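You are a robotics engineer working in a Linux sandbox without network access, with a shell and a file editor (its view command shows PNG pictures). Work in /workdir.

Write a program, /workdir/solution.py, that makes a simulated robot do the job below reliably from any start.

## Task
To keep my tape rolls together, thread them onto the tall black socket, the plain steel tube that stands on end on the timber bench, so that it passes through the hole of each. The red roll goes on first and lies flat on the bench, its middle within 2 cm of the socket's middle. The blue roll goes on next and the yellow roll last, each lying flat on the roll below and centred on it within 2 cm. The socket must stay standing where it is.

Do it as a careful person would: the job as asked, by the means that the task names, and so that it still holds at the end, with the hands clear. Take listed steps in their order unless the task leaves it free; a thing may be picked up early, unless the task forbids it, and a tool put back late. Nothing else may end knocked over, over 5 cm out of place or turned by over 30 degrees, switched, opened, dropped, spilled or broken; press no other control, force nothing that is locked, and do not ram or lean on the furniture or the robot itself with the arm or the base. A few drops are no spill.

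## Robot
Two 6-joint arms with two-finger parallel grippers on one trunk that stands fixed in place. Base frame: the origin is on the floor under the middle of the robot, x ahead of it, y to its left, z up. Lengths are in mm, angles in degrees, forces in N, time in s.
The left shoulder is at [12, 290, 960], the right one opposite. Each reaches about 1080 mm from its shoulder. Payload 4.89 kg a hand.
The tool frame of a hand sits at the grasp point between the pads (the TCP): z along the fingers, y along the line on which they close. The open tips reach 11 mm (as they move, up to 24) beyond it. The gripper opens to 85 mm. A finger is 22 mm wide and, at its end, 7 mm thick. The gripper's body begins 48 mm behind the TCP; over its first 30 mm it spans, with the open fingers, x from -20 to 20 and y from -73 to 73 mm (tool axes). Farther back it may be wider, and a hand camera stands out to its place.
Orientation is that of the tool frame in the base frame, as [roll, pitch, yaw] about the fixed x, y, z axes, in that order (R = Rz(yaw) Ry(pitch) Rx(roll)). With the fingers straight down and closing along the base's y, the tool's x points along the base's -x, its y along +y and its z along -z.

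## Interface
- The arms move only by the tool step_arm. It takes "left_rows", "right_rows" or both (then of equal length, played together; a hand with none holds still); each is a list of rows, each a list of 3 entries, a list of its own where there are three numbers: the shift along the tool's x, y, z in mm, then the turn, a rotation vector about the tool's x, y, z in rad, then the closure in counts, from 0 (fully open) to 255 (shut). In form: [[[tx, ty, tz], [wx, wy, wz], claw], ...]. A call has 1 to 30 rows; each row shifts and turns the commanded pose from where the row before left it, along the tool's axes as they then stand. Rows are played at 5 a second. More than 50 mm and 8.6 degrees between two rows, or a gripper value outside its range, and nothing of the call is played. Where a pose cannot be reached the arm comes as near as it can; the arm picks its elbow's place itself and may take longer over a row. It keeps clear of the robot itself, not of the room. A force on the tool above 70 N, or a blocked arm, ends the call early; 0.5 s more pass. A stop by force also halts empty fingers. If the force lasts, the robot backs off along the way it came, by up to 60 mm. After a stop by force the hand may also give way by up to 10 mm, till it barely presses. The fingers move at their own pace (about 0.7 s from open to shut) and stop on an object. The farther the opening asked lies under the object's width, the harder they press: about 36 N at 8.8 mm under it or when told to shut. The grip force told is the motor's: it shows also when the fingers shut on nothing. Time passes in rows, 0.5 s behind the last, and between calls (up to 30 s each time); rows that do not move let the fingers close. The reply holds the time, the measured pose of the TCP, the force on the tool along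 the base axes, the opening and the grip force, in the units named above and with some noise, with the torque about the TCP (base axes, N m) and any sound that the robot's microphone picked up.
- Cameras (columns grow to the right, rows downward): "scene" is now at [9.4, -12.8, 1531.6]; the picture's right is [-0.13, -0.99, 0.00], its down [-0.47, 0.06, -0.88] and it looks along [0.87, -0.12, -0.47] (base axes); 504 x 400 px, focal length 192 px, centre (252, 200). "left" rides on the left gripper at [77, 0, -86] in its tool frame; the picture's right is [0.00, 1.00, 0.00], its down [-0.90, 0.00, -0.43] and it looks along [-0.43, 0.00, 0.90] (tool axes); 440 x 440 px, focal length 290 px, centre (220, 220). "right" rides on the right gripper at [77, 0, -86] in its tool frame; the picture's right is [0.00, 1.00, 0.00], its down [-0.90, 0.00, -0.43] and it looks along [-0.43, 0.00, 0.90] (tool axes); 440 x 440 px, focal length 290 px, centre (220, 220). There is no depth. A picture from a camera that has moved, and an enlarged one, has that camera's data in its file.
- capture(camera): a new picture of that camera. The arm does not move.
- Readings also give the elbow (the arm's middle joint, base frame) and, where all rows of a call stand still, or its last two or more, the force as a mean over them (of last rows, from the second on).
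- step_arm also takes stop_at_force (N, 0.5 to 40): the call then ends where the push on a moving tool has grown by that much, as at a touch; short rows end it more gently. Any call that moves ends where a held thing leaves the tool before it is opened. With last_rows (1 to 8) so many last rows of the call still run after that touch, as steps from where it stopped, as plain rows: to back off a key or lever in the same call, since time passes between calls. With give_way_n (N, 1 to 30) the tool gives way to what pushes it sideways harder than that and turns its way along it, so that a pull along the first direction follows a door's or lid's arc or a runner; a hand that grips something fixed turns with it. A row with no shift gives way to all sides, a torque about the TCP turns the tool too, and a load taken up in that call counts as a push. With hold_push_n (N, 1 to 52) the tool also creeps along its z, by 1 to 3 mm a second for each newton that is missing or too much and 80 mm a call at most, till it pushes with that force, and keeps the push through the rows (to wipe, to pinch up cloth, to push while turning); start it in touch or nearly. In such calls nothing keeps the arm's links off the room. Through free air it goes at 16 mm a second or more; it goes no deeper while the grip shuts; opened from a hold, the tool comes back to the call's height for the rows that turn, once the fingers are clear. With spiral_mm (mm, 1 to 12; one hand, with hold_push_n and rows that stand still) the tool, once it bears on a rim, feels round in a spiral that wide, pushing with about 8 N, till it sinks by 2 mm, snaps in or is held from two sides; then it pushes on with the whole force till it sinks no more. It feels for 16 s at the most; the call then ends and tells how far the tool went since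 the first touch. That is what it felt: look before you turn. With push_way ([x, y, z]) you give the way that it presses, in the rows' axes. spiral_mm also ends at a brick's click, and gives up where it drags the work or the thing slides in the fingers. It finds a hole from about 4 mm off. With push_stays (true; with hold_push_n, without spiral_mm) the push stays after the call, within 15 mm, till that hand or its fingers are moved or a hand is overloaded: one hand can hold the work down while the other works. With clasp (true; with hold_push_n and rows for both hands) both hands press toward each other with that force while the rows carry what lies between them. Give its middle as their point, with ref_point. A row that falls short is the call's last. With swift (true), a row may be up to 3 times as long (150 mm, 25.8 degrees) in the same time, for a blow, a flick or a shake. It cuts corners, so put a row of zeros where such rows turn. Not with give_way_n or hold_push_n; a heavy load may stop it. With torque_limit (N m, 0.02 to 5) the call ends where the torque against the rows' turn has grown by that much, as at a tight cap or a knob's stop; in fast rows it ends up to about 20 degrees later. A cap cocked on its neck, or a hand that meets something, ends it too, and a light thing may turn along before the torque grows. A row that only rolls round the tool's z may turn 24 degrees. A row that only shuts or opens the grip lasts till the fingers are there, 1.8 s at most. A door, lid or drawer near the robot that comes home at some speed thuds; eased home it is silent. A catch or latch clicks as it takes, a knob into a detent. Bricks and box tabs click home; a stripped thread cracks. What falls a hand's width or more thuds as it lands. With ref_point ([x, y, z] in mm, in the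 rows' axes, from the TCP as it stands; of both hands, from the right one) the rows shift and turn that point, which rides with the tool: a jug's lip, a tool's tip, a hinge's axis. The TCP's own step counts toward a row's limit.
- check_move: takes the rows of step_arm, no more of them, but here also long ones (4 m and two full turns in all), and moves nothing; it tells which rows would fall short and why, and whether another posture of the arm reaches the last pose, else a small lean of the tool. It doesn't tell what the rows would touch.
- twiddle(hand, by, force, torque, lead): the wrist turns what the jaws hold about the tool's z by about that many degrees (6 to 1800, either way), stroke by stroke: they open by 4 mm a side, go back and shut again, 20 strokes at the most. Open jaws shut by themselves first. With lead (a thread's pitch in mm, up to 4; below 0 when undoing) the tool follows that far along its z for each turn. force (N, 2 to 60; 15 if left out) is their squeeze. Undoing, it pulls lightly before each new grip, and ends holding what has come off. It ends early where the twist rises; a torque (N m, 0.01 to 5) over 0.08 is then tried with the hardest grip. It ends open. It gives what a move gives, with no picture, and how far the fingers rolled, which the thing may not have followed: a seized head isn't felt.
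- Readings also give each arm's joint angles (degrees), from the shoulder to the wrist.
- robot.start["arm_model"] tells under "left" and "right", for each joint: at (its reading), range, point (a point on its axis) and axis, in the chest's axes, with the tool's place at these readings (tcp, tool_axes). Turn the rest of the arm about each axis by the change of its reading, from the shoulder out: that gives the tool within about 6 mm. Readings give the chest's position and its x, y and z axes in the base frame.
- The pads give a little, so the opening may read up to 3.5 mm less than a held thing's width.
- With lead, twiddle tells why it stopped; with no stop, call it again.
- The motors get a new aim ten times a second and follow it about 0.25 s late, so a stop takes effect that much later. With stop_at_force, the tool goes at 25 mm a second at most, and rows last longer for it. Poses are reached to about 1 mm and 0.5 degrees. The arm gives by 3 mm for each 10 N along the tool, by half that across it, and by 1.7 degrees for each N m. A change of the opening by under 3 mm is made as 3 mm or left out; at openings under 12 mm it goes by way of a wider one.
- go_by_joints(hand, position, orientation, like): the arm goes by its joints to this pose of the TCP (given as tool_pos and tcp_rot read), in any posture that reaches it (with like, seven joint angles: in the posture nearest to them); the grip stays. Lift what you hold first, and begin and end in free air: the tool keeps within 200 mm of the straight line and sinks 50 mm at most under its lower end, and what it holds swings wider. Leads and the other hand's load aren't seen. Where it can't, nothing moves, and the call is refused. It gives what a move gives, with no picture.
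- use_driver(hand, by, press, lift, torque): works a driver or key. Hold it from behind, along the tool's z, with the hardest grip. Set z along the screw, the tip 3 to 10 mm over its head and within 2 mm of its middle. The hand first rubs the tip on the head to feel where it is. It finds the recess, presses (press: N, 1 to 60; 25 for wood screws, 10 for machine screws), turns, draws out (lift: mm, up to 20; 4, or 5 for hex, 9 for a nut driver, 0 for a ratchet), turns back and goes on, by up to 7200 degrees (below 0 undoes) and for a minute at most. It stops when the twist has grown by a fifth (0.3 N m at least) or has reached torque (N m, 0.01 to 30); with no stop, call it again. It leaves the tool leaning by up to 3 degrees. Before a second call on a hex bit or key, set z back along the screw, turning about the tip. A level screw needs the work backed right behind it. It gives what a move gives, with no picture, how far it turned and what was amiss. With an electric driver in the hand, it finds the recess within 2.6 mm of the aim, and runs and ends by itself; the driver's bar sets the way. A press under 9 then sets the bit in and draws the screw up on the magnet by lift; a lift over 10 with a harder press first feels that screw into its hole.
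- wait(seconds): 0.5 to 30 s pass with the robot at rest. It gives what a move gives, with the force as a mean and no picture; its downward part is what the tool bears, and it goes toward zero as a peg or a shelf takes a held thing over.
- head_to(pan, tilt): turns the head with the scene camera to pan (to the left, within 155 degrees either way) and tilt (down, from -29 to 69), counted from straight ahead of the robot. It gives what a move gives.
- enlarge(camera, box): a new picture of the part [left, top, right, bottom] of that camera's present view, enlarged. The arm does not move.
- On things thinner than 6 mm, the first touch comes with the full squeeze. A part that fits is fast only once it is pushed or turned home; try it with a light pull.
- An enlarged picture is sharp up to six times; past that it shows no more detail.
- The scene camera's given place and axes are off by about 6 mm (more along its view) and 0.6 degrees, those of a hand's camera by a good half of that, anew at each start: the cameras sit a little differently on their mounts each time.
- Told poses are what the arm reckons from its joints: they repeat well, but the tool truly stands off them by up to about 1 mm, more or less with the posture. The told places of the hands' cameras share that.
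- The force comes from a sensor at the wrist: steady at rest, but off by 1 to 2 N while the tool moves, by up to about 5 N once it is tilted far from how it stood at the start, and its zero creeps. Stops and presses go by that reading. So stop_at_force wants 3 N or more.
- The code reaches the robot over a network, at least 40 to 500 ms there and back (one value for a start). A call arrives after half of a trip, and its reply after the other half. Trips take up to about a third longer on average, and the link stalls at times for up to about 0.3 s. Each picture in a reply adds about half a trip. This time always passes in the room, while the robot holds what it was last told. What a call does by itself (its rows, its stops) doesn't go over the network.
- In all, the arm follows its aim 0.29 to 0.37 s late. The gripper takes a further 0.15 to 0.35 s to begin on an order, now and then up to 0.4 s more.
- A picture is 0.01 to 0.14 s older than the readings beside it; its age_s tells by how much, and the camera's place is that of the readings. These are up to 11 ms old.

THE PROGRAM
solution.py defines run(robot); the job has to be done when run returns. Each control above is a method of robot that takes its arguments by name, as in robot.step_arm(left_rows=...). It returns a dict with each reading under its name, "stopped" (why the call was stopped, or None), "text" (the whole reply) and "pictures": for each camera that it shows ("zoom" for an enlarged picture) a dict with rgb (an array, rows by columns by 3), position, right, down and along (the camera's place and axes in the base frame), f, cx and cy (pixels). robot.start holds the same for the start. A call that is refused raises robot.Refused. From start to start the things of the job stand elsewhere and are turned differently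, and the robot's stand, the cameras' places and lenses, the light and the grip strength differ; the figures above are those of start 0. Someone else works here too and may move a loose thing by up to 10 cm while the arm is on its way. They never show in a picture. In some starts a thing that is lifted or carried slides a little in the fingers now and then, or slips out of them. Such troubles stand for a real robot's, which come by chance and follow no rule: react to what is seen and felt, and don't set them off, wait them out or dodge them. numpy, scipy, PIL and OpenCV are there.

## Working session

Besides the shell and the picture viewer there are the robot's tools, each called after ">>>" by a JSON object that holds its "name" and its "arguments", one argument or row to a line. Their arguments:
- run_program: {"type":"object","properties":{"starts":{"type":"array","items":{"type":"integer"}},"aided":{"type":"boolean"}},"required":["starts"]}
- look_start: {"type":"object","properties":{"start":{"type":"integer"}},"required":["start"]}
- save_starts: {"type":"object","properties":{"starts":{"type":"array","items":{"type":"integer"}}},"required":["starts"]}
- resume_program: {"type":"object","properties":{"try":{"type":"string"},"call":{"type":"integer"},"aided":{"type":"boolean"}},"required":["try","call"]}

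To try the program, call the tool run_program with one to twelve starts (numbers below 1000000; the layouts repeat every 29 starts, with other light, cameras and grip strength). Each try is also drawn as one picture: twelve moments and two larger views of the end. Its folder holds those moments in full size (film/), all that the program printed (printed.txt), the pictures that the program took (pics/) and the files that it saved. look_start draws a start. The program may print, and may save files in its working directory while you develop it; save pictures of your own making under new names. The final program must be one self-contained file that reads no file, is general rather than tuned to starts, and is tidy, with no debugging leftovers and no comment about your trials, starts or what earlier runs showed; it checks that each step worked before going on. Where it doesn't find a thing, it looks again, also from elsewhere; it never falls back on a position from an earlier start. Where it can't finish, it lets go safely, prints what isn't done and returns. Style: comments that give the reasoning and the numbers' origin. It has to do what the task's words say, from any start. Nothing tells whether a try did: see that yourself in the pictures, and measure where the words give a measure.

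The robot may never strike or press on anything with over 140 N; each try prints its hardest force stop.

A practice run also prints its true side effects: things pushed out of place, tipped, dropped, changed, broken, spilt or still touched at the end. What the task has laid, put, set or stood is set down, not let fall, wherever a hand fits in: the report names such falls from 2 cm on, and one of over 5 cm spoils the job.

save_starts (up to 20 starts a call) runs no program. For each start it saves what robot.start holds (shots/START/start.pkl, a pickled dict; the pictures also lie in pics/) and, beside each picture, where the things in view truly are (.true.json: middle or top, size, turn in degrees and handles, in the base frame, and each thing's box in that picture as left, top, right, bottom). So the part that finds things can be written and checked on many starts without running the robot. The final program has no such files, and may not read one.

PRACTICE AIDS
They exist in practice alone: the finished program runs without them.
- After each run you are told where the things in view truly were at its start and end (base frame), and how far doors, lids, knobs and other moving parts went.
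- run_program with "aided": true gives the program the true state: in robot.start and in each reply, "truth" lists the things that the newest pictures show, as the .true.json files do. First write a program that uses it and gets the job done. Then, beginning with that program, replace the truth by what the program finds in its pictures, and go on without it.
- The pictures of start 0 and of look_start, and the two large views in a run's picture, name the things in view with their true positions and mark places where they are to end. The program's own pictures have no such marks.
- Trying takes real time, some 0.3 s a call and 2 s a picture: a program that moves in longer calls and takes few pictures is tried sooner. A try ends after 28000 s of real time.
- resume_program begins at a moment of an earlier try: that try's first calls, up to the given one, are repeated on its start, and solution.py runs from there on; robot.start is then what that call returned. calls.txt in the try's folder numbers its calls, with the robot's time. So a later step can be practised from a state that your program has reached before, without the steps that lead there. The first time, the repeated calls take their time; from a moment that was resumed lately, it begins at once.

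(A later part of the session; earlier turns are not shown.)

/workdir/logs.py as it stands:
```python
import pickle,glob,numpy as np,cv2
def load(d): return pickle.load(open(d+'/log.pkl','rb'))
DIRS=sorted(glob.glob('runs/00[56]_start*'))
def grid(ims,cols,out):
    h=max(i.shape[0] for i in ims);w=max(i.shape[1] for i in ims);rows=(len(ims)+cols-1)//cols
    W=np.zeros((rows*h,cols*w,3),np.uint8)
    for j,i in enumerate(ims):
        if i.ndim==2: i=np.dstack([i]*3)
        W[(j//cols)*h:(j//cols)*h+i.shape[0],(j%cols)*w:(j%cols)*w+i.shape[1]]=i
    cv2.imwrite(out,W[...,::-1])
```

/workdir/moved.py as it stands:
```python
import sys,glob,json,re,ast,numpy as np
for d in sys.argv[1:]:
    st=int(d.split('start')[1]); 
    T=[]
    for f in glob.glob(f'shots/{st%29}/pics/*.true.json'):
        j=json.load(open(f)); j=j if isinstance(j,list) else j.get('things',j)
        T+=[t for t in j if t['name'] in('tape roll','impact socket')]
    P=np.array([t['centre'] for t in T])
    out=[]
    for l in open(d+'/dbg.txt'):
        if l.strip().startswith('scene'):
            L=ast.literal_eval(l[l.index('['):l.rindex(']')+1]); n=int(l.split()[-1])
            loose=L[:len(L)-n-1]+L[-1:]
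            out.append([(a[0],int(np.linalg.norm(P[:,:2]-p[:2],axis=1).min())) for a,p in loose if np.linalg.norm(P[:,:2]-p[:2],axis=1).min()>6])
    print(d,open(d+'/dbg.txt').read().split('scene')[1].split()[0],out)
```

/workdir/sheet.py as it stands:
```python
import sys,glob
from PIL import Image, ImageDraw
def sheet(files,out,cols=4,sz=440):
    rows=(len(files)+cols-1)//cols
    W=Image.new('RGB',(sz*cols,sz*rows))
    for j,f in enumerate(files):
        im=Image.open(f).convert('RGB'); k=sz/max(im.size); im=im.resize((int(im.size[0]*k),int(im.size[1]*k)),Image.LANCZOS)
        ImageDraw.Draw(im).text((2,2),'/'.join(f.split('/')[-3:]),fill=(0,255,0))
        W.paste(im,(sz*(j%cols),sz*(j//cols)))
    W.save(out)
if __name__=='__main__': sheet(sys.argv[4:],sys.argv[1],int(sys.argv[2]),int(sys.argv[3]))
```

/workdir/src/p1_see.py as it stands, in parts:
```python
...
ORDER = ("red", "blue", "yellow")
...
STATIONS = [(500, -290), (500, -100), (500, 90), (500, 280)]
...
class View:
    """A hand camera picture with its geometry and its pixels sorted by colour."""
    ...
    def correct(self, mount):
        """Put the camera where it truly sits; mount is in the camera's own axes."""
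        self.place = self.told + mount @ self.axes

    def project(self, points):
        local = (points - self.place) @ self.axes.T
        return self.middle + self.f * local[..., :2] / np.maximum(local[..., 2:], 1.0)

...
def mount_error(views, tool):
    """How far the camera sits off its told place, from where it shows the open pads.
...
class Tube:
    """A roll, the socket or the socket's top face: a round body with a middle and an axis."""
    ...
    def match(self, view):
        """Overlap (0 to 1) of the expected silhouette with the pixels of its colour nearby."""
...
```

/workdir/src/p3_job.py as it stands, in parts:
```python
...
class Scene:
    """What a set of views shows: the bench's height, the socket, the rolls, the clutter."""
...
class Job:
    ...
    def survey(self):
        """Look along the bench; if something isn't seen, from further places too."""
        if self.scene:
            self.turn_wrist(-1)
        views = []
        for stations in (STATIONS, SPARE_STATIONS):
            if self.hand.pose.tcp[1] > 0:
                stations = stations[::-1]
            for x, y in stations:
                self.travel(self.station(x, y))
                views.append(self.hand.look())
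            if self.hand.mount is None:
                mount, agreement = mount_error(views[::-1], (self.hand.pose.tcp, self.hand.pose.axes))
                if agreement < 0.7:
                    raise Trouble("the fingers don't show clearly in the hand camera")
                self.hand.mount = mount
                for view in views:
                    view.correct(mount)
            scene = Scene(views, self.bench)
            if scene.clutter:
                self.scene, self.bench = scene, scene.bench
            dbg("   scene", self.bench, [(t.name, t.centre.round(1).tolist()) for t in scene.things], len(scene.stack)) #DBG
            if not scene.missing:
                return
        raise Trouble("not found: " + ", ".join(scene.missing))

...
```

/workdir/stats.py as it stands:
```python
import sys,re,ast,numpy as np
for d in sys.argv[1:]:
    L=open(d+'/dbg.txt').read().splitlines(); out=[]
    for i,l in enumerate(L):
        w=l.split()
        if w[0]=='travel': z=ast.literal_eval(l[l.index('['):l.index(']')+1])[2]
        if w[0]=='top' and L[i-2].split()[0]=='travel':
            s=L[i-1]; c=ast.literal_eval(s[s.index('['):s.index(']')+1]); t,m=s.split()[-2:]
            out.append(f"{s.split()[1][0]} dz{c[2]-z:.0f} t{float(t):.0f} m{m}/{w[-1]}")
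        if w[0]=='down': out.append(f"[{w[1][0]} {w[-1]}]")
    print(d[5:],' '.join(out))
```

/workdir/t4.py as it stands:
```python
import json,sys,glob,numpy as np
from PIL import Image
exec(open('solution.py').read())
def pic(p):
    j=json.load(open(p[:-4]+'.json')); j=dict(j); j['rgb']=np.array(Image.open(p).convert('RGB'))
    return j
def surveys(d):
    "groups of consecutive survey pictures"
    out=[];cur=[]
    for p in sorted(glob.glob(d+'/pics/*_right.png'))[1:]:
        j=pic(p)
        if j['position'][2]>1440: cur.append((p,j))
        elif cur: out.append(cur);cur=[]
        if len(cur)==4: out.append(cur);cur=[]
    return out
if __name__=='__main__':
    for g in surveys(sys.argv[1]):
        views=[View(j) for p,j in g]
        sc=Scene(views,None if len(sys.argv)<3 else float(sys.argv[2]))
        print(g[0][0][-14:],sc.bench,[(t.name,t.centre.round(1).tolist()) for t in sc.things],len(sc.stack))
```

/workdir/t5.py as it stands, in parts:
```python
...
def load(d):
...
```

>>> {"name": "run_program", "arguments": {
  "starts": [8,11,15,16,18,19,20,21,23,24,25,26]
}}

```text
start 8: the program ran to its end; ended at 171 s after 81 calls; force stops 0; side effects: none; picture: runs/010_start8/film.png
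truly, at the start (base frame, mm): tape roll middle [747.0, 255.0, 1080.0], turned 63.0 degrees; tape roll middle [797.0, -100.0, 1080.0], turned 128.0 degrees; tape roll middle [636.0, 1.0, 1080.0], turned -171.0 degrees; impact socket middle [817.0, 35.0, 1107.0], turned -90.0 degrees; shop rag middle [644.0, -150.0, 1071.0], its own corners [[591.0, -51.0, 1071.0], [599.0, -250.0, 1071.0], [604.0, -252.0, 1073.0], [592.0, -54.0, 1074.0]], 52% lying open; polish tin middle [670.0, 360.0, 1130.0], turned -90.0 degrees
truly, at the end (base frame, mm): tape roll middle [814.0, 35.0, 1080.0], turned 39.0 degrees; tape roll middle [814.0, 35.0, 1099.0], turned 133.0 degrees; tape roll middle [815.0, 35.0, 1118.0], turned -176.0 degrees; impact socket middle [817.0, 35.0, 1107.0], turned -90.0 degrees; hardware pack middle [720.0, -350.0, 1125.0], turned -76.0 degrees; shop rag middle [644.0, -150.0, 1071.0], its own corners [[591.0, -51.0, 1071.0], [599.0, -250.0, 1071.0], [604.0, -252.0, 1073.0], [592.0, -54.0, 1074.0]], 52% lying open; funnel middle [670.0, 650.0, 1140.0], turned -90.0 degrees; tape roll middle [823.0, -550.0, 1203.0], turned -90.0 degrees; clamp middle [900.0, -285.0, 1195.0], turned -90.0 degrees; screwdriver middle [630.0, -670.0, 1085.0], turned -90.0 degrees; wax tin middle [680.0, 520.0, 1135.0], turned -90.0 degrees
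truly, parts that move: tackle box top drawer slides from 0 (shut) to 134 (open) mm: 0 at the start, 0 to 0 on the way, 0 at the end; tackle box second drawer slides from 0 (shut) to 134 (open) mm: 0 at the start, 0 to 0 on the way, 0 at the end; tackle box lid latch turns from 0 (shut) to 70 (open) degrees: 0 at the start, 0 to 0 on the way, 0 at the end; tackle box bottom drawer slides from 0 (shut) to 134 (open) mm: 0 at the start, 0 to 0 on the way, 0 at the end; tackle box lid turns from 0 (shut) to 95 (open) degrees: -0 at the start, -0 to -0 on the way, -0 at the end; black tool case lid turns from 0 (shut) to 105 (open) degrees: -0 at the start, -0 to -0 on the way, -0 at the end
Done: the red, blue and yellow rolls lie on the socket in that order.

start 11: the program ran to its end; ended at 145 s after 85 calls; force stops 0; side effects: none; picture: runs/010_start11/film.png
truly, at the start (base frame, mm): tape roll middle [756.0, 242.0, 1080.0], turned -48.0 degrees; timber bench middle part top [810.0, 590.0, 1070.0], turned -90.0 degrees; tape roll middle [787.0, -78.0, 1080.0], turned -97.0 degrees; tape roll middle [626.0, 30.0, 1080.0], turned 170.0 degrees; impact socket middle [824.0, 38.0, 1107.0], turned -90.0 degrees; shop rag middle [644.0, -150.0, 1071.0], its own corners [[591.0, -51.0, 1071.0], [599.0, -250.0, 1071.0], [604.0, -252.0, 1073.0], [592.0, -54.0, 1074.0]], 52% lying open; funnel middle [670.0, 650.0, 1140.0], turned -90.0 degrees; wax tin middle [680.0, 520.0, 1135.0], turned -90.0 degrees; flashlight middle [683.0, 770.0, 1088.0], turned -90.0 degrees; screwdriver middle [630.0, 840.0, 1084.0], turned -90.0 degrees; tackle box lid latch middle [783.0, 650.0, 1295.0], turned to 0.0 degrees (shut 0.0, open 70.0)
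truly, at the end (base frame, mm): tape roll middle [822.0, 39.0, 1080.0], turned -92.0 degrees; timber bench middle part top [810.0, 590.0, 1070.0], turned -90.0 degrees; tape roll middle [822.0, 38.0, 1099.0], turned -97.0 degrees; tape roll middle [821.0, 38.0, 1118.0], turned 160.0 degrees; impact socket middle [824.0, 38.0, 1107.0], turned -90.0 degrees; hardware pack middle [720.0, -350.0, 1125.0], turned -76.0 degrees; shop rag middle [644.0, -150.0, 1071.0], its own corners [[591.0, -51.0, 1071.0], [599.0, -250.0, 1071.0], [604.0, -252.0, 1073.0], [592.0, -54.0, 1074.0]], 52% lying open; funnel middle [670.0, 650.0, 1140.0], turned -90.0 degrees; clamp middle [900.0, -285.0, 1195.0], turned -90.0 degrees; screwdriver middle [630.0, -670.0, 1085.0], turned -90.0 degrees; wax tin middle [680.0, 520.0, 1135.0], turned -90.0 degrees
truly, parts that move: tackle box lid latch turns from 0 (shut) to 70 (open) degrees: 0 at the start, 0 to 0 on the way, 0 at the end; tackle box second drawer slides from 0 (shut) to 134 (open) mm: 0 at the start, 0 to 0 on the way, 0 at the end; tackle box top drawer slides from 0 (shut) to 134 (open) mm: 0 at the start, 0 to 0 on the way, 0 at the end; tackle box bottom drawer slides from 0 (shut) to 134 (open) mm: 0 at the start, 0 to 0 on the way, 0 at the end; tackle box lid turns from 0 (shut) to 95 (open) degrees: -0 at the start, -0 to -0 on the way, -0 at the end; black tool case lid turns from 0 (shut) to 105 (open) degrees: -0 at the start, -0 to -0 on the way, -0 at the end
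Done: the red, blue and yellow rolls lie on the socket in that order.

start 15: the program ran to its end; ended at 174 s after 95 calls; force stops 0; side effects: none; picture: runs/010_start15/film.png
truly, at the start (base frame, mm): tape roll middle [722.0, 195.0, 1080.0], turned -167.0 degrees; timber bench middle part top [810.0, 540.0, 1070.0], turned -90.0 degrees; tape roll middle [785.0, -139.0, 1080.0], turned 5.0 degrees; tape roll middle [668.0, -25.0, 1080.0], turned -95.0 degrees; impact socket middle [844.0, 2.0, 1107.0], turned -90.0 degrees; funnel middle [670.0, 600.0, 1140.0], turned -90.0 degrees; wax tin middle [680.0, 470.0, 1135.0], turned -90.0 degrees; flashlight middle [683.0, 720.0, 1088.0], turned -90.0 degrees; shop rag middle [644.0, -200.0, 1071.0], its own corners [[591.0, -101.0, 1071.0], [599.0, -300.0, 1071.0], [604.0, -302.0, 1073.0], [592.0, -104.0, 1074.0]], 52% lying open; screwdriver middle [630.0, 790.0, 1084.0], turned -90.0 degrees; tackle box lid latch middle [783.0, 600.0, 1295.0], turned to 0.0 degrees (shut 0.0, open 70.0)
truly, at the end (base frame, mm): tape roll middle [842.0, 1.0, 1080.0], turned 174.0 degrees; timber bench middle part top [810.0, 540.0, 1070.0], turned -90.0 degrees; tape roll middle [842.0, 2.0, 1099.0], turned 10.0 degrees; tape roll middle [842.0, 2.0, 1118.0], turned -99.0 degrees; impact socket middle [844.0, 2.0, 1107.0], turned -90.0 degrees; shop rag middle [644.0, -200.0, 1071.0], its own corners [[591.0, -101.0, 1071.0], [599.0, -300.0, 1071.0], [604.0, -302.0, 1073.0], [592.0, -104.0, 1074.0]], 52% lying open; hardware pack middle [720.0, -400.0, 1125.0], turned -76.0 degrees; funnel middle [670.0, 600.0, 1140.0], turned -90.0 degrees; clamp middle [900.0, -335.0, 1195.0], turned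 -90.0 degrees
truly, parts that move: tackle box lid latch turns from 0 (shut) to 70 (open) degrees: 0 at the start, 0 to 0 on the way, 0 at the end; tackle box top drawer slides from 0 (shut) to 134 (open) mm: 0 at the start, 0 to 0 on the way, 0 at the end; tackle box second drawer slides from 0 (shut) to 134 (open) mm: 0 at the start, 0 to 0 on the way, 0 at the end; tackle box bottom drawer slides from 0 (shut) to 134 (open) mm: 0 at the start, 0 to 0 on the way, 0 at the end; black tool case lid turns from 0 (shut) to 105 (open) degrees: -0 at the start, -0 to -0 on the way, -0 at the end
Done: the red, blue and yellow rolls lie on the socket in that order.

start 16: the program ran to its end; ended at 140 s after 85 calls; force stops 0; side effects: none; picture: runs/010_start16/film.png
truly, at the start (base frame, mm): tape roll middle [673.0, 236.0, 1080.0], turned 37.0 degrees; tape roll middle [773.0, -194.0, 1080.0], turned -61.0 degrees; tape roll middle [649.0, 115.0, 1080.0], turned 97.0 degrees; impact socket middle [897.0, 8.0, 1107.0], turned -90.0 degrees; shop rag middle [644.0, -150.0, 1071.0], its own corners [[591.0, -51.0, 1071.0], [599.0, -250.0, 1071.0], [604.0, -252.0, 1073.0], [592.0, -54.0, 1074.0]], 52% lying open; polish tin middle [670.0, 360.0, 1130.0], turned -90.0 degrees
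truly, at the end (base frame, mm): tape roll middle [896.0, 8.0, 1080.0], turned 42.0 degrees; tape roll middle [896.0, 8.0, 1099.0], turned -31.0 degrees; tape roll middle [895.0, 8.0, 1118.0], turned 82.0 degrees; impact socket middle [897.0, 8.0, 1107.0], turned -90.0 degrees; hardware pack middle [720.0, -350.0, 1125.0], turned -76.0 degrees; shop rag middle [644.0, -150.0, 1071.0], its own corners [[591.0, -51.0, 1071.0], [599.0, -250.0, 1071.0], [604.0, -252.0, 1073.0], [592.0, -54.0, 1074.0]], 52% lying open; funnel middle [670.0, 650.0, 1140.0], turned -90.0 degrees; tape roll middle [823.0, -550.0, 1203.0], turned -90.0 degrees; clamp middle [900.0, -285.0, 1195.0], turned -90.0 degrees; screwdriver middle [630.0, -670.0, 1085.0], turned -90.0 degrees; wax tin middle [680.0, 520.0, 1135.0], turned -90.0 degrees
truly, parts that move: tackle box lid latch turns from 0 (shut) to 70 (open) degrees: 0 at the start, 0 to 0 on the way, 0 at the end; tackle box second drawer slides from 0 (shut) to 134 (open) mm: 0 at the start, 0 to 0 on the way, 0 at the end; tackle box top drawer slides from 0 (shut) to 134 (open) mm: 0 at the start, 0 to 0 on the way, 0 at the end; tackle box bottom drawer slides from 0 (shut) to 134 (open) mm: 0 at the start, 0 to 0 on the way, 0 at the end; black tool case lid turns from 0 (shut) to 105 (open) degrees: -0 at the start, -0 to -0 on the way, -0 at the end
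Done: the red, blue and yellow rolls lie on the socket in that order.

start 18: the program ran to its end; ended at 137 s after 85 calls; force stops 0; side effects: none; picture: runs/010_start18/film.png
truly, at the start (base frame, mm): tape roll middle [751.0, 239.0, 1080.0], turned 33.0 degrees; tape roll middle [776.0, -111.0, 1079.0], turned -86.0 degrees; tape roll middle [661.0, 32.0, 1080.0], turned 132.0 degrees; impact socket middle [841.0, 33.0, 1107.0], turned -90.0 degrees; shop rag middle [644.0, -150.0, 1071.0], its own corners [[591.0, -51.0, 1071.0], [599.0, -250.0, 1071.0], [604.0, -252.0, 1073.0], [592.0, -54.0, 1074.0]], 52% lying open; polish tin middle [670.0, 360.0, 1130.0], turned -90.0 degrees
truly, at the end (base frame, mm): tape roll middle [839.0, 33.0, 1080.0], turned 18.0 degrees; tape roll middle [840.0, 32.0, 1099.0], turned -81.0 degrees; tape roll middle [839.0, 32.0, 1118.0], turned 127.0 degrees; impact socket middle [841.0, 33.0, 1107.0], turned -90.0 degrees; hardware pack middle [720.0, -350.0, 1125.0], turned -76.0 degrees; shop rag middle [644.0, -150.0, 1071.0], its own corners [[591.0, -51.0, 1071.0], [599.0, -250.0, 1071.0], [604.0, -252.0, 1073.0], [592.0, -54.0, 1074.0]], 52% lying open; tape roll middle [823.0, -550.0, 1203.0], turned -90.0 degrees; clamp middle [900.0, -285.0, 1195.0], turned -90.0 degrees; screwdriver middle [630.0, -670.0, 1085.0], turned -90.0 degrees
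truly, parts that move: tackle box top drawer slides from 0 (shut) to 134 (open) mm: 0 at the start, 0 to 0 on the way, 0 at the end; tackle box second drawer slides from 0 (shut) to 134 (open) mm: 0 at the start, 0 to 0 on the way, 0 at the end; tackle box lid latch turns from 0 (shut) to 70 (open) degrees: 0 at the start, 0 to 0 on the way, 0 at the end; tackle box bottom drawer slides from 0 (shut) to 134 (open) mm: 0 at the start, 0 to 0 on the way, 0 at the end; black tool case lid turns from 0 (shut) to 105 (open) degrees: -0 at the start, -0 to -0 on the way, -0 at the end
Done: the red, blue and yellow rolls lie on the socket in that order.

start 19: the program ran to its end; ended at 205 s after 120 calls; force stops 0; side effects: none; picture: runs/010_start19/film.png
truly, at the start (base frame, mm): tape roll middle [667.0, 159.0, 1079.0], turned -68.0 degrees; tape roll middle [767.0, -162.0, 1080.0], turned 56.0 degrees; tape roll middle [651.0, -34.0, 1080.0], turned -21.0 degrees; impact socket middle [882.0, 5.0, 1107.0], turned -90.0 degrees; shop rag middle [644.0, -200.0, 1071.0], its own corners [[591.0, -101.0, 1071.0], [599.0, -300.0, 1071.0], [604.0, -302.0, 1073.0], [592.0, -104.0, 1074.0]], 52% lying open; polish tin middle [670.0, 310.0, 1130.0], turned -90.0 degrees
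truly, at the end (base frame, mm): tape roll middle [880.0, 4.0, 1080.0], turned -81.0 degrees; tape roll middle [879.0, 5.0, 1099.0], turned 65.0 degrees; tape roll middle [880.0, 5.0, 1118.0], turned -27.0 degrees; impact socket middle [882.0, 5.0, 1107.0], turned -90.0 degrees; shop rag middle [644.0, -200.0, 1071.0], its own corners [[591.0, -101.0, 1071.0], [599.0, -300.0, 1071.0], [604.0, -302.0, 1073.0], [592.0, -104.0, 1074.0]], 52% lying open; hardware pack middle [720.0, -400.0, 1125.0], turned -76.0 degrees; clamp middle [900.0, -335.0, 1195.0], turned -90.0 degrees; funnel middle [670.0, 600.0, 1140.0], turned -90.0 degrees
truly, parts that move: tackle box lid latch turns from 0 (shut) to 70 (open) degrees: 0 at the start, 0 to 0 on the way, 0 at the end; black tool case lid turns from 0 (shut) to 105 (open) degrees: -0 at the start, -0 to -0 on the way, -0 at the end
the roll slipped out of the fingers
the roll slipped out of the fingers
Done: the red, blue and yellow rolls lie on the socket in that order.

start 20: the program ran to its end; ended at 135 s after 83 calls; force stops 0; side effects: none; picture: runs/010_start20/film.png
truly, at the start (base frame, mm): tape roll middle [681.0, 195.0, 1080.0], turned 83.0 degrees; tape roll middle [755.0, -165.0, 1080.0], turned 83.0 degrees; tape roll middle [628.0, 26.0, 1079.0], turned 105.0 degrees; impact socket middle [870.0, 8.0, 1107.0], turned -90.0 degrees; shop rag middle [644.0, -200.0, 1071.0], its own corners [[591.0, -101.0, 1071.0], [599.0, -300.0, 1071.0], [604.0, -302.0, 1073.0], [592.0, -104.0, 1074.0]], 52% lying open; polish tin middle [670.0, 310.0, 1130.0], turned -90.0 degrees
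truly, at the end (base frame, mm): tape roll middle [869.0, 7.0, 1080.0], turned 62.0 degrees; tape roll middle [868.0, 8.0, 1099.0], turned 93.0 degrees; tape roll middle [869.0, 7.0, 1118.0], turned 95.0 degrees; impact socket middle [870.0, 8.0, 1107.0], turned -90.0 degrees; shop rag middle [644.0, -200.0, 1071.0], its own corners [[591.0, -101.0, 1071.0], [599.0, -300.0, 1071.0], [604.0, -302.0, 1073.0], [592.0, -104.0, 1074.0]], 52% lying open; hardware pack middle [720.0, -400.0, 1125.0], turned -76.0 degrees; clamp middle [900.0, -335.0, 1195.0], turned -90.0 degrees
truly, parts that move: tackle box lid latch turns from 0 (shut) to 70 (open) degrees: 0 at the start, 0 to 0 on the way, 0 at the end; tackle box second drawer slides from 0 (shut) to 134 (open) mm: 0 at the start, 0 to 0 on the way, 0 at the end; tackle box top drawer slides from 0 (shut) to 134 (open) mm: 0 at the start, 0 to 0 on the way, 0 at the end; tackle box bottom drawer slides from 0 (shut) to 134 (open) mm: 0 at the start, 0 to 0 on the way, 0 at the end; black tool case lid turns from 0 (shut) to 105 (open) degrees: -0 at the start, -0 to -0 on the way, -0 at the end
Done: the red, blue and yellow rolls lie on the socket in that order.

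start 21: the program ran to its end; ended at 146 s after 81 calls; force stops 0; side effects: none; picture: runs/010_start21/film.png
truly, at the start (base frame, mm): tape roll middle [685.0, 204.0, 1080.0], turned 178.0 degrees; timber bench middle part top [810.0, 540.0, 1070.0], turned -90.0 degrees; tape roll middle [751.0, -127.0, 1080.0], turned -75.0 degrees; tape roll middle [628.0, 60.0, 1080.0], turned -31.0 degrees; impact socket middle [771.0, -16.0, 1107.0], turned -90.0 degrees; funnel middle [670.0, 600.0, 1140.0], turned -90.0 degrees; screwdriver middle [630.0, 790.0, 1084.0], turned -90.0 degrees; flashlight middle [682.0, 720.0, 1088.0], turned -90.0 degrees; wax tin middle [680.0, 470.0, 1135.0], turned -90.0 degrees; shop rag middle [644.0, -200.0, 1071.0], its own corners [[591.0, -101.0, 1071.0], [599.0, -300.0, 1071.0], [604.0, -302.0, 1073.0], [592.0, -104.0, 1074.0]], 52% lying open; tackle box lid latch middle [783.0, 600.0, 1295.0], turned to 0.0 degrees (shut 0.0, open 70.0)
truly, at the end (base frame, mm): tape roll middle [768.0, -14.0, 1080.0], turned 108.0 degrees; timber bench middle part top [810.0, 540.0, 1070.0], turned -90.0 degrees; tape roll middle [769.0, -15.0, 1099.0], turned -75.0 degrees; tape roll middle [769.0, -15.0, 1118.0], turned -42.0 degrees; impact socket middle [771.0, -16.0, 1107.0], turned -90.0 degrees; shop rag middle [644.0, -200.0, 1071.0], its own corners [[591.0, -101.0, 1071.0], [599.0, -300.0, 1071.0], [604.0, -302.0, 1073.0], [592.0, -104.0, 1074.0]], 52% lying open; hardware pack middle [720.0, -400.0, 1125.0], turned -76.0 degrees; funnel middle [670.0, 600.0, 1140.0], turned -90.0 degrees; clamp middle [900.0, -335.0, 1195.0], turned -90.0 degrees
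truly, parts that move: tackle box lid latch turns from 0 (shut) to 70 (open) degrees: 0 at the start, 0 to 0 on the way, 0 at the end; tackle box top drawer slides from 0 (shut) to 134 (open) mm: 0 at the start, 0 to 0 on the way, 0 at the end; tackle box second drawer slides from 0 (shut) to 134 (open) mm: 0 at the start, 0 to 0 on the way, 0 at the end; tackle box bottom drawer slides from 0 (shut) to 134 (open) mm: 0 at the start, 0 to 0 on the way, 0 at the end; black tool case lid turns from 0 (shut) to 105 (open) degrees: -0 at the start, -0 to -0 on the way, -0 at the end
Done: the red, blue and yellow rolls lie on the socket in that order.

start 23: the program ran to its end; ended at 135 s after 81 calls; force stops 0; side effects: none; picture: runs/010_start23/film.png
truly, at the start (base frame, mm): tape roll middle [684.0, 223.0, 1080.0], turned -119.0 degrees; tape roll middle [750.0, -95.0, 1080.0], turned 108.0 degrees; tape roll middle [668.0, 37.0, 1080.0], turned -33.0 degrees; impact socket middle [902.0, 47.0, 1107.0], turned -90.0 degrees; shop rag middle [644.0, -150.0, 1071.0], its own corners [[591.0, -51.0, 1071.0], [599.0, -250.0, 1071.0], [604.0, -252.0, 1073.0], [592.0, -54.0, 1074.0]], 52% lying open; polish tin middle [670.0, 360.0, 1130.0], turned -90.0 degrees; hardware pack middle [720.0, -350.0, 1125.0], turned -76.0 degrees
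truly, at the end (base frame, mm): tape roll middle [901.0, 47.0, 1080.0], turned -134.0 degrees; tape roll middle [900.0, 47.0, 1099.0], turned 113.0 degrees; tape roll middle [899.0, 48.0, 1118.0], turned -43.0 degrees; impact socket middle [902.0, 47.0, 1107.0], turned -90.0 degrees; hardware pack middle [720.0, -350.0, 1125.0], turned -76.0 degrees; shop rag middle [644.0, -150.0, 1071.0], its own corners [[591.0, -51.0, 1071.0], [599.0, -250.0, 1071.0], [604.0, -252.0, 1073.0], [592.0, -54.0, 1074.0]], 52% lying open; tape roll middle [823.0, -550.0, 1203.0], turned -90.0 degrees; clamp middle [900.0, -285.0, 1195.0], turned -90.0 degrees; screwdriver middle [630.0, -670.0, 1085.0], turned -90.0 degrees; funnel middle [670.0, 650.0, 1140.0], turned -90.0 degrees
truly, parts that move: tackle box lid latch turns from 0 (shut) to 70 (open) degrees: 0 at the start, 0 to 0 on the way, 0 at the end; black tool case lid turns from 0 (shut) to 105 (open) degrees: -0 at the start, -0 to -0 on the way, -0 at the end
Done: the red, blue and yellow rolls lie on the socket in that order.

start 24: the program ran to its end; ended at 157 s after 83 calls; force stops 0; side effects: none; picture: runs/010_start24/film.png
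truly, at the start (base frame, mm): tape roll middle [682.0, 227.0, 1080.0], turned 102.0 degrees; tape roll middle [801.0, -66.0, 1079.0], turned 41.0 degrees; tape roll middle [660.0, 10.0, 1080.0], turned -152.0 degrees; impact socket middle [847.0, 84.0, 1107.0], turned -90.0 degrees; shop rag middle [644.0, -150.0, 1071.0], its own corners [[591.0, -51.0, 1071.0], [599.0, -250.0, 1071.0], [604.0, -252.0, 1073.0], [592.0, -54.0, 1074.0]], 52% lying open; polish tin middle [670.0, 360.0, 1130.0], turned -90.0 degrees
truly, at the end (base frame, mm): tape roll middle [846.0, 84.0, 1080.0], turned 91.0 degrees; tape roll middle [845.0, 83.0, 1099.0], turned 51.0 degrees; tape roll middle [845.0, 84.0, 1118.0], turned -152.0 degrees; impact socket middle [847.0, 84.0, 1107.0], turned -90.0 degrees; hardware pack middle [720.0, -350.0, 1125.0], turned -76.0 degrees; shop rag middle [644.0, -150.0, 1071.0], its own corners [[591.0, -51.0, 1071.0], [599.0, -250.0, 1071.0], [604.0, -252.0, 1073.0], [592.0, -54.0, 1074.0]], 52% lying open; funnel middle [670.0, 650.0, 1140.0], turned -90.0 degrees; tape roll middle [823.0, -550.0, 1203.0], turned -90.0 degrees; clamp middle [900.0, -285.0, 1195.0], turned -90.0 degrees; screwdriver middle [630.0, -670.0, 1085.0], turned -90.0 degrees
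truly, parts that move: tackle box lid latch turns from 0 (shut) to 70 (open) degrees: 0 at the start, 0 to 0 on the way, 0 at the end; black tool case lid turns from 0 (shut) to 105 (open) degrees: -0 at the start, -0 to -0 on the way, -0 at the end
Done: the red, blue and yellow rolls lie on the socket in that order.

start 25: the program ran to its end; ended at 147 s after 95 calls; force stops 0; side effects: none; picture: runs/010_start25/film.png
truly, at the start (base frame, mm): tape roll middle [726.0, 190.0, 1080.0], turned 35.0 degrees; tape roll middle [766.0, -128.0, 1080.0], turned 18.0 degrees; tape roll middle [631.0, 4.0, 1080.0], turned 5.0 degrees; impact socket middle [749.0, 5.0, 1107.0], turned -90.0 degrees; shop rag middle [644.0, -200.0, 1071.0], its own corners [[591.0, -101.0, 1071.0], [599.0, -300.0, 1071.0], [604.0, -302.0, 1073.0], [592.0, -104.0, 1074.0]], 52% lying open; polish tin middle [670.0, 310.0, 1130.0], turned -90.0 degrees
truly, at the end (base frame, mm): tape roll middle [748.0, 5.0, 1080.0], turned 15.0 degrees; tape roll middle [747.0, 5.0, 1099.0], turned 23.0 degrees; tape roll middle [746.0, 4.0, 1118.0], turned 5.0 degrees; impact socket middle [749.0, 5.0, 1107.0], turned -90.0 degrees; shop rag middle [644.0, -200.0, 1071.0], its own corners [[591.0, -101.0, 1071.0], [599.0, -300.0, 1071.0], [604.0, -302.0, 1073.0], [592.0, -104.0, 1074.0]], 52% lying open; hardware pack middle [720.0, -400.0, 1125.0], turned -76.0 degrees; clamp middle [900.0, -335.0, 1195.0], turned -90.0 degrees
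truly, parts that move: tackle box lid latch turns from 0 (shut) to 70 (open) degrees: 0 at the start, 0 to 0 on the way, 0 at the end; tackle box second drawer slides from 0 (shut) to 134 (open) mm: 0 at the start, 0 to 0 on the way, 0 at the end; tackle box top drawer slides from 0 (shut) to 134 (open) mm: 0 at the start, 0 to 0 on the way, 0 at the end; tackle box bottom drawer slides from 0 (shut) to 134 (open) mm: 0 at the start, 0 to 0 on the way, 0 at the end; black tool case lid turns from 0 (shut) to 105 (open) degrees: -0 at the start, -0 to -0 on the way, -0 at the end
Done: the red, blue and yellow rolls lie on the socket in that order.

start 26: the program ran to its end; ended at 135 s after 83 calls; force stops 0; side effects: none; picture: runs/010_start26/film.png
truly, at the start (base frame, mm): tape roll middle [683.0, 246.0, 1080.0], turned 153.0 degrees; tape roll middle [782.0, -98.0, 1080.0], turned 134.0 degrees; tape roll middle [651.0, 22.0, 1080.0], turned -75.0 degrees; impact socket middle [824.0, 36.0, 1107.0], turned -90.0 degrees; shop rag middle [644.0, -150.0, 1071.0], its own corners [[591.0, -51.0, 1071.0], [599.0, -250.0, 1071.0], [604.0, -252.0, 1073.0], [592.0, -54.0, 1074.0]], 52% lying open; polish tin middle [670.0, 360.0, 1130.0], turned -90.0 degrees
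truly, at the end (base frame, mm): tape roll middle [822.0, 36.0, 1080.0], turned 118.0 degrees; tape roll middle [822.0, 35.0, 1099.0], turned 133.0 degrees; tape roll middle [822.0, 36.0, 1118.0], turned -81.0 degrees; impact socket middle [824.0, 36.0, 1107.0], turned -90.0 degrees; hardware pack middle [720.0, -350.0, 1125.0], turned -76.0 degrees; shop rag middle [644.0, -150.0, 1071.0], its own corners [[591.0, -51.0, 1071.0], [599.0, -250.0, 1071.0], [604.0, -252.0, 1073.0], [592.0, -54.0, 1074.0]], 52% lying open; funnel middle [670.0, 650.0, 1140.0], turned -90.0 degrees; tape roll middle [823.0, -550.0, 1203.0], turned -90.0 degrees; clamp middle [900.0, -285.0, 1195.0], turned -90.0 degrees; screwdriver middle [630.0, -670.0, 1085.0], turned -90.0 degrees; wax tin middle [680.0, 520.0, 1135.0], turned -90.0 degrees
truly, parts that move: tackle box lid latch turns from 0 (shut) to 70 (open) degrees: 0 at the start, 0 to 0 on the way, 0 at the end; tackle box second drawer slides from 0 (shut) to 134 (open) mm: 0 at the start, 0 to 0 on the way, 0 at the end; tackle box top drawer slides from 0 (shut) to 134 (open) mm: 0 at the start, 0 to 0 on the way, 0 at the end; tackle box bottom drawer slides from 0 (shut) to 134 (open) mm: 0 at the start, 0 to 0 on the way, 0 at the end; black tool case lid turns from 0 (shut) to 105 (open) degrees: -0 at the start, -0 to -0 on the way, -0 at the end
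Done: the red, blue and yellow rolls lie on the socket in that order.
```

```bash
cd /workdir && python3 moved.py runs/010_*; python3 stats.py runs/010_*; grep -h -E "TROUBLE|slip " runs/010_*/dbg.txt | cut -c1-160; for s in 8 15 25; do echo $s; awk '{print $4}' runs/010_start$s/calls.txt | sort | uniq -c | tr '\n' ' '; grep -c travel runs/010_start$s/dbg.txt; done
```

```text
runs/010_start11 1069.1 [[], [], [], []]
runs/010_start15 1070.6 [[], [('s', 6)], [('r', 323), ('b', 14)], [], []]
runs/010_start16 1069.4 [[], [('s', 9)], [], [('s', 6)]]
runs/010_start18 1070.0 [[], [], [], []]
runs/010_start19 1069.0 [[], [], [], [], [('y', 12)], []]
runs/010_start20 1071.0 [[], [], [], []]
runs/010_start21 1070.6 [[], [], [], [('s', 6)]]
runs/010_start23 1070.0 [[], [], [], []]
runs/010_start24 1070.0 [[], [], [], []]
runs/010_start25 1069.5 [[], [], [], [], [('s', 7)]]
runs/010_start26 1069.7 [[], [], [], []]
runs/010_start8 1071.2 [[], [], [], []]
010_start11 r dz-13 t2 m1.0/0.9 [T 1.1] b dz-11 t2 m1.0/0.9 [T -0.1] y dz-11 t0 m1.0/0.9 [T 0.8]
010_start15 r dz-9 t0 m1.0/0.9 [T 0.0] b dz-10 t1 m1.0/0.8 [T -0.8] y dz-11 t1 m1.0/0.9 [T -0.2]
010_start16 r dz-10 t1 m1.0/0.8 [T 0.2] b dz-8 t0 m1.0/0.8 [T -0.1] y dz-10 t1 m1.0/1.0 [T 0.3]
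010_start18 r dz-10 t1 m1.0/0.9 [T -0.3] b dz-10 t1 m1.0/0.9 [T -1.0] y dz-10 t2 m1.0/0.9 [T -0.3]
010_start19 r dz-10 t1 m1.0/0.8 [T 0.4] b dz-9 t2 m1.0/0.9 [T -0.1] y dz-10 t1 m1.0/1.0 [T 0.6]
010_start20 r dz-9 t0 m1.0/0.8 [T -0.2] b dz-10 t2 m1.0/0.9 [T -0.7] y dz-9 t2 m1.0/0.9 [T -0.4]
010_start21 r dz-10 t1 m1.0/0.8 [T -1.2] b dz-10 t0 m1.0/0.8 [T -1.9] y dz-10 t1 m1.0/0.9 [T -1.3]
010_start23 r dz-10 t1 m1.0/0.8 [T -1.1] b dz-11 t0 m1.0/0.9 [T -1.5] y dz-11 t1 m1.0/1.0 [T -1.5]
010_start24 r dz-10 t1 m1.0/0.8 [T -0.8] b dz-9 t0 m1.0/0.9 [T -1.3] y dz-9 t1 m1.0/1.0 [T -0.7]
010_start25 r dz-9 t0 m1.0/0.9 [T -0.1] b dz-9 t1 m1.0/0.9 [T -0.0] y dz-10 t0 m1.0/0.9 [T -0.5]
010_start26 r dz-11 t0 m1.0/0.9 [T 0.4] b dz-10 t1 m1.0/0.9 [T 2.1] y dz-15 t1 m1.0/1.0 [T 0.1]
010_start8 r dz-10 t1 m1.0/0.9 [T -1.0] b dz-10 t0 m1.0/0.9 [T -1.7] y dz-8 t0 m1.0/0.9 [T -1.2]
slip stopped in row 7 (right hand): the held thing left the tool; the commanded pose is now the measured one 63.2 [663.3, 157.5, 1184.0]
TROUBLE the roll slipped out of the fingers 32.5 [663.3, 157.5, 1184.0]
slip stopped in row 8 (right hand): the held thing left the tool; the commanded pose is now the measured one 63.2 [648.3, -34.4, 1190.2]
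TROUBLE the roll slipped out of the fingers 147.1 [648.3, -34.4, 1190.2]
8
     32 capture      49 step_arm 19
15
     39 capture      56 step_arm 24
25
     39 capture      56 step_arm 24
```

```bash
cd /workdir && grep -E "scene|plan" runs/010_start15/dbg.txt runs/010_start25/dbg.txt | cut -c1-260; python3 - <<'EOF'
import t4,sheet
for d in ('runs/010_start15','runs/010_start25'):
    print([g[0][0][-14:] for g in t4.surveys(d)])
EOF
```

```text
runs/010_start15/dbg.txt:   scene 1070.6 [('red', [721.9, 196.5, 1080.3]), ('blue', [785.7, -137.5, 1080.1]), ('yellow', [672.4, -26.4, 1069.5]), ('socket', [843.7, 4.0, 1108.1])] 0
runs/010_start15/dbg.txt:   plan red [{-1: (23, -167), 1: (47, 162)}, {-1: (35, -162), 1: (28, 167)}]
runs/010_start15/dbg.txt:   scene 1070.6 [('blue', [785.3, -137.5, 1080.5]), ('yellow', [668.0, -23.4, 1078.1]), ('red', [841.8, 3.3, 1080.6]), ('socket', [837.3, 3.3, 1108.1])] 1
runs/010_start15/dbg.txt:   plan blue [{-1: (48, -160), 1: (28, 168)}, {-1: (64, -162), 1: (28, 167)}]
runs/010_start15/dbg.txt:   scene 1070.6 [('red', [612.1, 499.5, 1203.5]), ('blue', [856.5, 8.8, 1084.7]), ('yellow', [668.2, -23.5, 1078.0])] 0
runs/010_start15/dbg.txt:   scene 1070.6 [('yellow', [666.8, -23.1, 1081.7]), ('red', [840.7, 4.1, 1080.1]), ('blue', [842.2, 4.1, 1100.1]), ('socket', [840.7, 4.1, 1108.1])] 2
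runs/010_start15/dbg.txt:   plan yellow [{-1: (36, -164), 1: (33, 163)}, {-1: (85, -162), 1: (32, 167)}]
runs/010_start15/dbg.txt:   scene 1070.6 [('red', [841.4, 3.7, 1080.1]), ('blue', [841.4, 3.7, 1099.1]), ('yellow', [842.9, 3.7, 1119.0]), ('socket', [841.4, 3.7, 1108.1])] 3
runs/010_start25/dbg.txt:   scene 1069.5 [('red', [725.9, 189.2, 1079.0]), ('blue', [765.4, -128.8, 1080.1]), ('yellow', [631.5, 3.3, 1078.5]), ('socket', [748.1, 4.2, 1107.0])] 0
runs/010_start25/dbg.txt:   plan red [{-1: (30, -168), 1: (51, 161)}, {-1: (29, -160), 1: (18, 164)}]
runs/010_start25/dbg.txt:   scene 1069.5 [('blue', [765.5, -128.9, 1079.4]), ('yellow', [631.1, 3.6, 1079.3]), ('red', [747.1, 3.9, 1079.1]), ('socket', [744.1, 3.9, 1107.0])] 1
runs/010_start25/dbg.txt:   plan blue [{-1: (28, -169), 1: (37, 164)}, {-1: (43, -164), 1: (31, 164)}]
runs/010_start25/dbg.txt:   scene 1069.5 [('yellow', [631.4, 3.5, 1078.6]), ('blue', [756.9, 8.1, 1084.1]), ('socket', [747.9, 2.1, 1107.0])] 1
runs/010_start25/dbg.txt:   scene 1069.5 [('yellow', [631.4, 3.6, 1078.7]), ('red', [745.1, 3.8, 1079.0]), ('blue', [746.6, 3.8, 1098.9]), ('socket', [745.1, 3.8, 1107.0])] 2
runs/010_start25/dbg.txt:   plan yellow [{-1: (37, -160), 1: (27, 166)}, {-1: (51, -164), 1: (33, 164)}]
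runs/010_start25/dbg.txt:   scene 1069.5 [('red', [741.5, 3.3, 1079.0]), ('blue', [741.5, 3.3, 1098.0]), ('yellow', [746.0, 3.3, 1117.6]), ('socket', [741.5, 3.3, 1107.0])] 3
['/004_right.png', '/036_right.png', '/068_right.png', '/078_right.png', '/088_right.png', '/111_right.png']
['/004_right.png', '/035_right.png', '/066_right.png', '/075_right.png', '/085_right.png', '/108_right.png']
```

```bash
cd /workdir && python3 - <<'EOF'
import pickle,numpy as np
from scipy.spatial.transform import Rotation
for st in (0,1,2,15,25):
    s=pickle.load(open(f'shots/{st}/start.pkl','rb')); p=s['pictures']['right']
    R=Rotation.from_euler('xyz',s['right_tcp_rot'],degrees=True).as_matrix()
    print(st,((np.array(p['position'])-s['right_tool_pos'])@R).round(1),(np.array([p['right'],p['down'],p['along']])@R).round(3).tolist(),p['f'])
EOF
python3 sheet.py v/s.png 4 330 runs/010_start15/pics/0{68,70,72,74}_right.png runs/010_start25/pics/0{66,68,70,72}_right.png
```

```text
0 [ 76.1  -0.1 -85.7] [[-0.0, 1.0, 0.001], [-0.904, 0.0, -0.428], [-0.428, -0.001, 0.904]] 290.5
1 [ 77.1   0.3 -86. ] [[-0.001, 1.0, -0.001], [-0.903, -0.001, -0.43], [-0.43, 0.001, 0.903]] 290.5
2 [ 76.6   0.3 -85.7] [[0.001, 1.0, -0.0], [-0.902, 0.001, -0.432], [-0.432, 0.001, 0.902]] 290.5
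15 [ 76.6   0.1 -85.7] [[0.0, 1.0, -0.001], [-0.903, -0.0, -0.429], [-0.429, 0.001, 0.903]] 290.5
25 [ 76.5  -0.7 -86. ] [[-0.001, 1.0, 0.0], [-0.902, -0.001, -0.431], [-0.431, -0.0, 0.902]] 290.5Traceback (most recent call last):
  File "/workdir/sheet.py", line 11, in <module>
    if __name__=='__main__': sheet(sys.argv[4:],sys.argv[1],int(sys.argv[2]),int(sys.argv[3]))
                             ~~~~~^^^^^^^^^^^^^^^^^^^^^^^^^^^^^^^^^^^^^^^^^^^^^^^^^^^^^^^^^^^^
  File "/workdir/sheet.py", line 7, in sheet
    im=Image.open(f).convert('RGB'); k=sz/max(im.size); im=im.resize((int(im.size[0]*k),int(im.size[1]*k)),Image.LANCZOS)
       ~~~~~~~~~~^^^
    fp = builtins.open(filename, "rb")
FileNotFoundError: [Errno 2] No such file or directory: 'runs/010_start15/pics/070_right.png'
```

View /workdir/v/s.png

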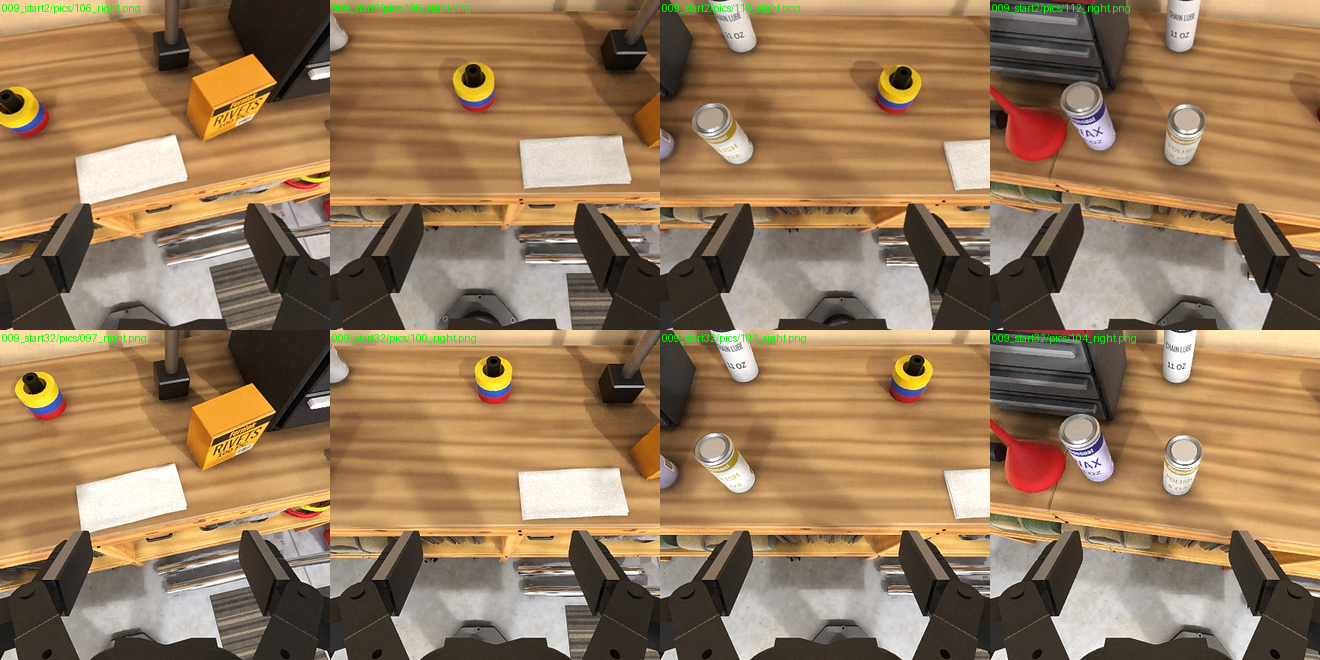

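```bash
cd /workdir && cat > t6.py <<'EOF'
"""survey perception over all recorded unaided runs, against the layouts' true places"""
import sys,glob,json,pickle,numpy as np
from t4 import *
from multiprocessing import Pool
CAM=np.array([[0,1,0],[-0.9028,0,-0.43],[-0.43,0,0.9028]])
def tool_of(v):
    R=v.axes.T@CAM
    return v.told-R@np.array([76.6,0,-85.8]),R
def truth(st):
    T=[]
    for f in glob.glob(f'shots/{st%29}/pics/*.true.json'):
        T+=[t for t in json.load(open(f))['things'] if t['name'] in('tape roll','impact socket') and t['centre'][2]<1110]
    rolls=sorted({tuple(t['centre']) for t in T if t['name']=='tape roll'},key=lambda c:c[1])
    out=dict(zip(('blue','yellow','red'),map(np.array,rolls))); assert len(rolls)==3
    out['socket']=np.array([t['centre'] for t in T if t['name']!='tape roll'][0])
    return out
def groups(d):
    P=[(p,pic(p)) for p in sorted(glob.glob(d+'/pics/*_right.png'))[1:]]
    out=[];cur=[]
    for p,j in P:
        v=View.__new__(View); v.axes=np.array([j['right'],j['down'],j['along']]); v.told=np.array(j['position'])
        t,_=tool_of(v)
        if min(np.linalg.norm(t-[x,y,1350]) for x,y in STATIONS)<8:
            cur.append((p,j))
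            if len(cur)==4: out.append(cur); cur=[]
        else: cur=[]
    return out
def one(d):
    T=truth(int(d.split('start')[1])); mount=None; bench=None; rows=[]
    for g in groups(d):
        views=[View(j) for p,j in g]
        if mount is None: mount,ag=mount_error(views[::-1],tool_of(views[-1]))
        for v in views: v.correct(mount)
        sc=Scene(views,bench); bench=sc.bench
        errs={}
        for t in sc.things:
            if t.name=='socket': e=t.centre-T['socket']
            elif t in sc.stack: e=t.centre-np.append(T['socket'][:2]-[2,0],1079.5+19*ORDER.index(t.name))
            else: e=t.centre-T[t.name]
            errs[t.name]=e
        rows.append((d,g[0][0][-13:-10],bench,[t.name for t in sc.stack],sc.missing,errs,ag))
    return rows
if __name__=='__main__':
    global_=sys.modules['t4']; global_.Clutter=lambda *a:True
    with Pool() as P: rows=sum(P.map(one,sorted(sum((glob.glob(a) for a in sys.argv[1:]),[]))),[])
    for d,n,b,st,miss,errs,ag in rows:
        bad={k:e.round().tolist() for k,e in errs.items() if np.linalg.norm(e[:2])>(9 if k=='socket' or k in st else 4) or abs(e[2])>4}
        if miss or bad or tuple(st)!=ORDER[:len(st)]: print(d,n,round(b,1),st,'MISSING' if miss else '',miss,bad)
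    print(len(rows),'surveys; bench',np.round([min(r[2] for r in rows),max(r[2] for r in rows)],1),'agreement',min(r[6] for r in rows))
    for k in ('red','blue','yellow','socket'):
        E=np.array([r[5][k] for r in rows if k in r[5]]); print(k,np.median(E,0).round(1),np.percentile(abs(E),90,axis=0).round(1))
EOF
time OMP_NUM_THREADS=1 python3 t6.py 'runs/00[789]_*' 'runs/010_*'
```

```text
runs/009_start10 026 1069.8 []  [] {'red': [-2.0, -4.0, -2.0]}
runs/009_start13 087 1070.5 ['red', 'blue']  [] {'yellow': [-11.0, 6.0, 1.0]}
runs/009_start17 004 1071.0 []  [] {'yellow': [-4.0, 4.0, 9.0]}
runs/009_start17 069 1071.0 ['red', 'blue']  [] {'yellow': [-4.0, 4.0, 9.0]}
runs/009_start30 067 1071.7 ['red', 'blue']  [] {'blue': [8.0, 7.0, -7.0]}
runs/009_start34 086 1069.8 [] MISSING ['socket', 'red'] {'blue': [109.0, 141.0, -2.0]}
runs/009_start36 026 1070.3 []  [] {'red': [1.0, -4.0, -0.0], 'yellow': [2.0, 1.0, -5.0]}
runs/009_start36 057 1070.3 ['red']  [] {'yellow': [2.0, 1.0, -4.0]}
runs/009_start36 086 1070.3 ['red', 'blue']  [] {'yellow': [2.0, 1.0, -5.0]}
runs/009_start4 004 1071.4 []  [] {'yellow': [-5.0, 4.0, 8.0]}
runs/009_start4 027 1071.4 []  [] {'yellow': [-4.0, 4.0, 7.0]}
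runs/009_start4 049 1071.4 []  [] {'red': [6.0, 1.0, 1.0], 'yellow': [-4.0, 4.0, 8.0]}
runs/009_start4 079 1071.4 ['red']  [] {'yellow': [-4.0, 4.0, 9.0]}
runs/009_start4 107 1071.4 ['red', 'blue']  [] {'yellow': [-5.0, 4.0, 8.0]}
runs/010_start15 004 1070.5 []  [] {'yellow': [4.0, -2.0, -11.0]}
runs/010_start15 068 1070.5 [] MISSING ['socket'] {'red': [-110.0, 304.0, 123.0], 'blue': [72.0, 148.0, 5.0]}
runs/010_start16 004 1069.4 []  [] {'blue': [-2.0, -4.0, -0.0]}
runs/010_start16 035 1069.4 ['red']  [] {'blue': [-2.0, -4.0, -0.0], 'socket': [-8.0, -5.0, -0.0]}
runs/010_start18 004 1070.2 []  [] {'red': [2.0, -4.0, -1.0], 'blue': [0.0, -4.0, 2.0]}
runs/010_start18 035 1070.2 ['red']  [] {'blue': [0.0, -4.0, 2.0]}
runs/010_start19 110 1069.2 ['red', 'blue']  [] {'yellow': [-8.0, -10.0, -2.0]}
runs/010_start20 066 1071.2 ['red', 'blue']  [] {'blue': [1.0, -3.0, 4.0]}
runs/010_start25 066 1069.7 ['blue'] MISSING ['red'] {'blue': [10.0, 2.0, -14.0]}
122 surveys; bench [1069.1 1072.5] agreement 0.9779411764705882
red [-0.6  0.2  0.1] [4.3 3.5 1.4]
blue [-0.4  0.5  0.5] [2.8 3.6 2.1]
yellow [ 0.3 -0.1 -0.3] [3.  3.5 3.5]
socket [-2.7  0.3  0.7] [6.6 3.1 1.9]
real	0m43.869s
user	1m19.813s
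sys	0m1.190s
```

```bash
cd /workdir && cat > t7.py <<'EOF'
from t6 import *
import logs
def show(d,n,name,centre):
    G=groups(d); v0=[View(j) for p,j in G[0]]; mount,_=mount_error(v0[::-1],tool_of(v0[-1]))
    g=[g for g in G if g[0][0][-13:-10]==n][0]; views=[View(j) for p,j in g]
    for v in views: v.correct(mount)
    t=Tube(name,centre); ims=[]
    print(d,n,[round(t.match(v),2) for v in views])
    for v in views:
        c=v.project(t.centre)
        if not(-20<c[0]<460): continue
        M=np.array([[3,0,150-3*c[0]],[0,3,150-3*c[1]]])
        a=cv2.warpAffine(v.rgb.astype(np.uint8),M,(300,300)); m=cv2.warpAffine(v.masks[name]*255,M,(300,300),flags=cv2.INTER_NEAREST)
        ims.append(np.vstack([a,np.dstack([m]*3)]))
    return ims[:3]
ims=show('runs/009_start34','086','blue',[858,-43,1099])+show('runs/010_start15','068','blue',[842,2,1099])+show('runs/009_start4','004','yellow',[708,-30,1080])
logs.grid(ims,5,'v/s.png')
EOF
python3 t7.py
```

```text
runs/009_start34 086 [np.float64(0.61), np.float64(0.75), np.float64(0.74), np.float64(0.15)]
runs/010_start15 068 [np.float64(0.57), np.float64(0.73), np.float64(0.71), np.float64(0.27)]
runs/009_start4 004 [np.float64(0.65), np.float64(0.86), np.float64(0.87), np.float64(0.34)]
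```

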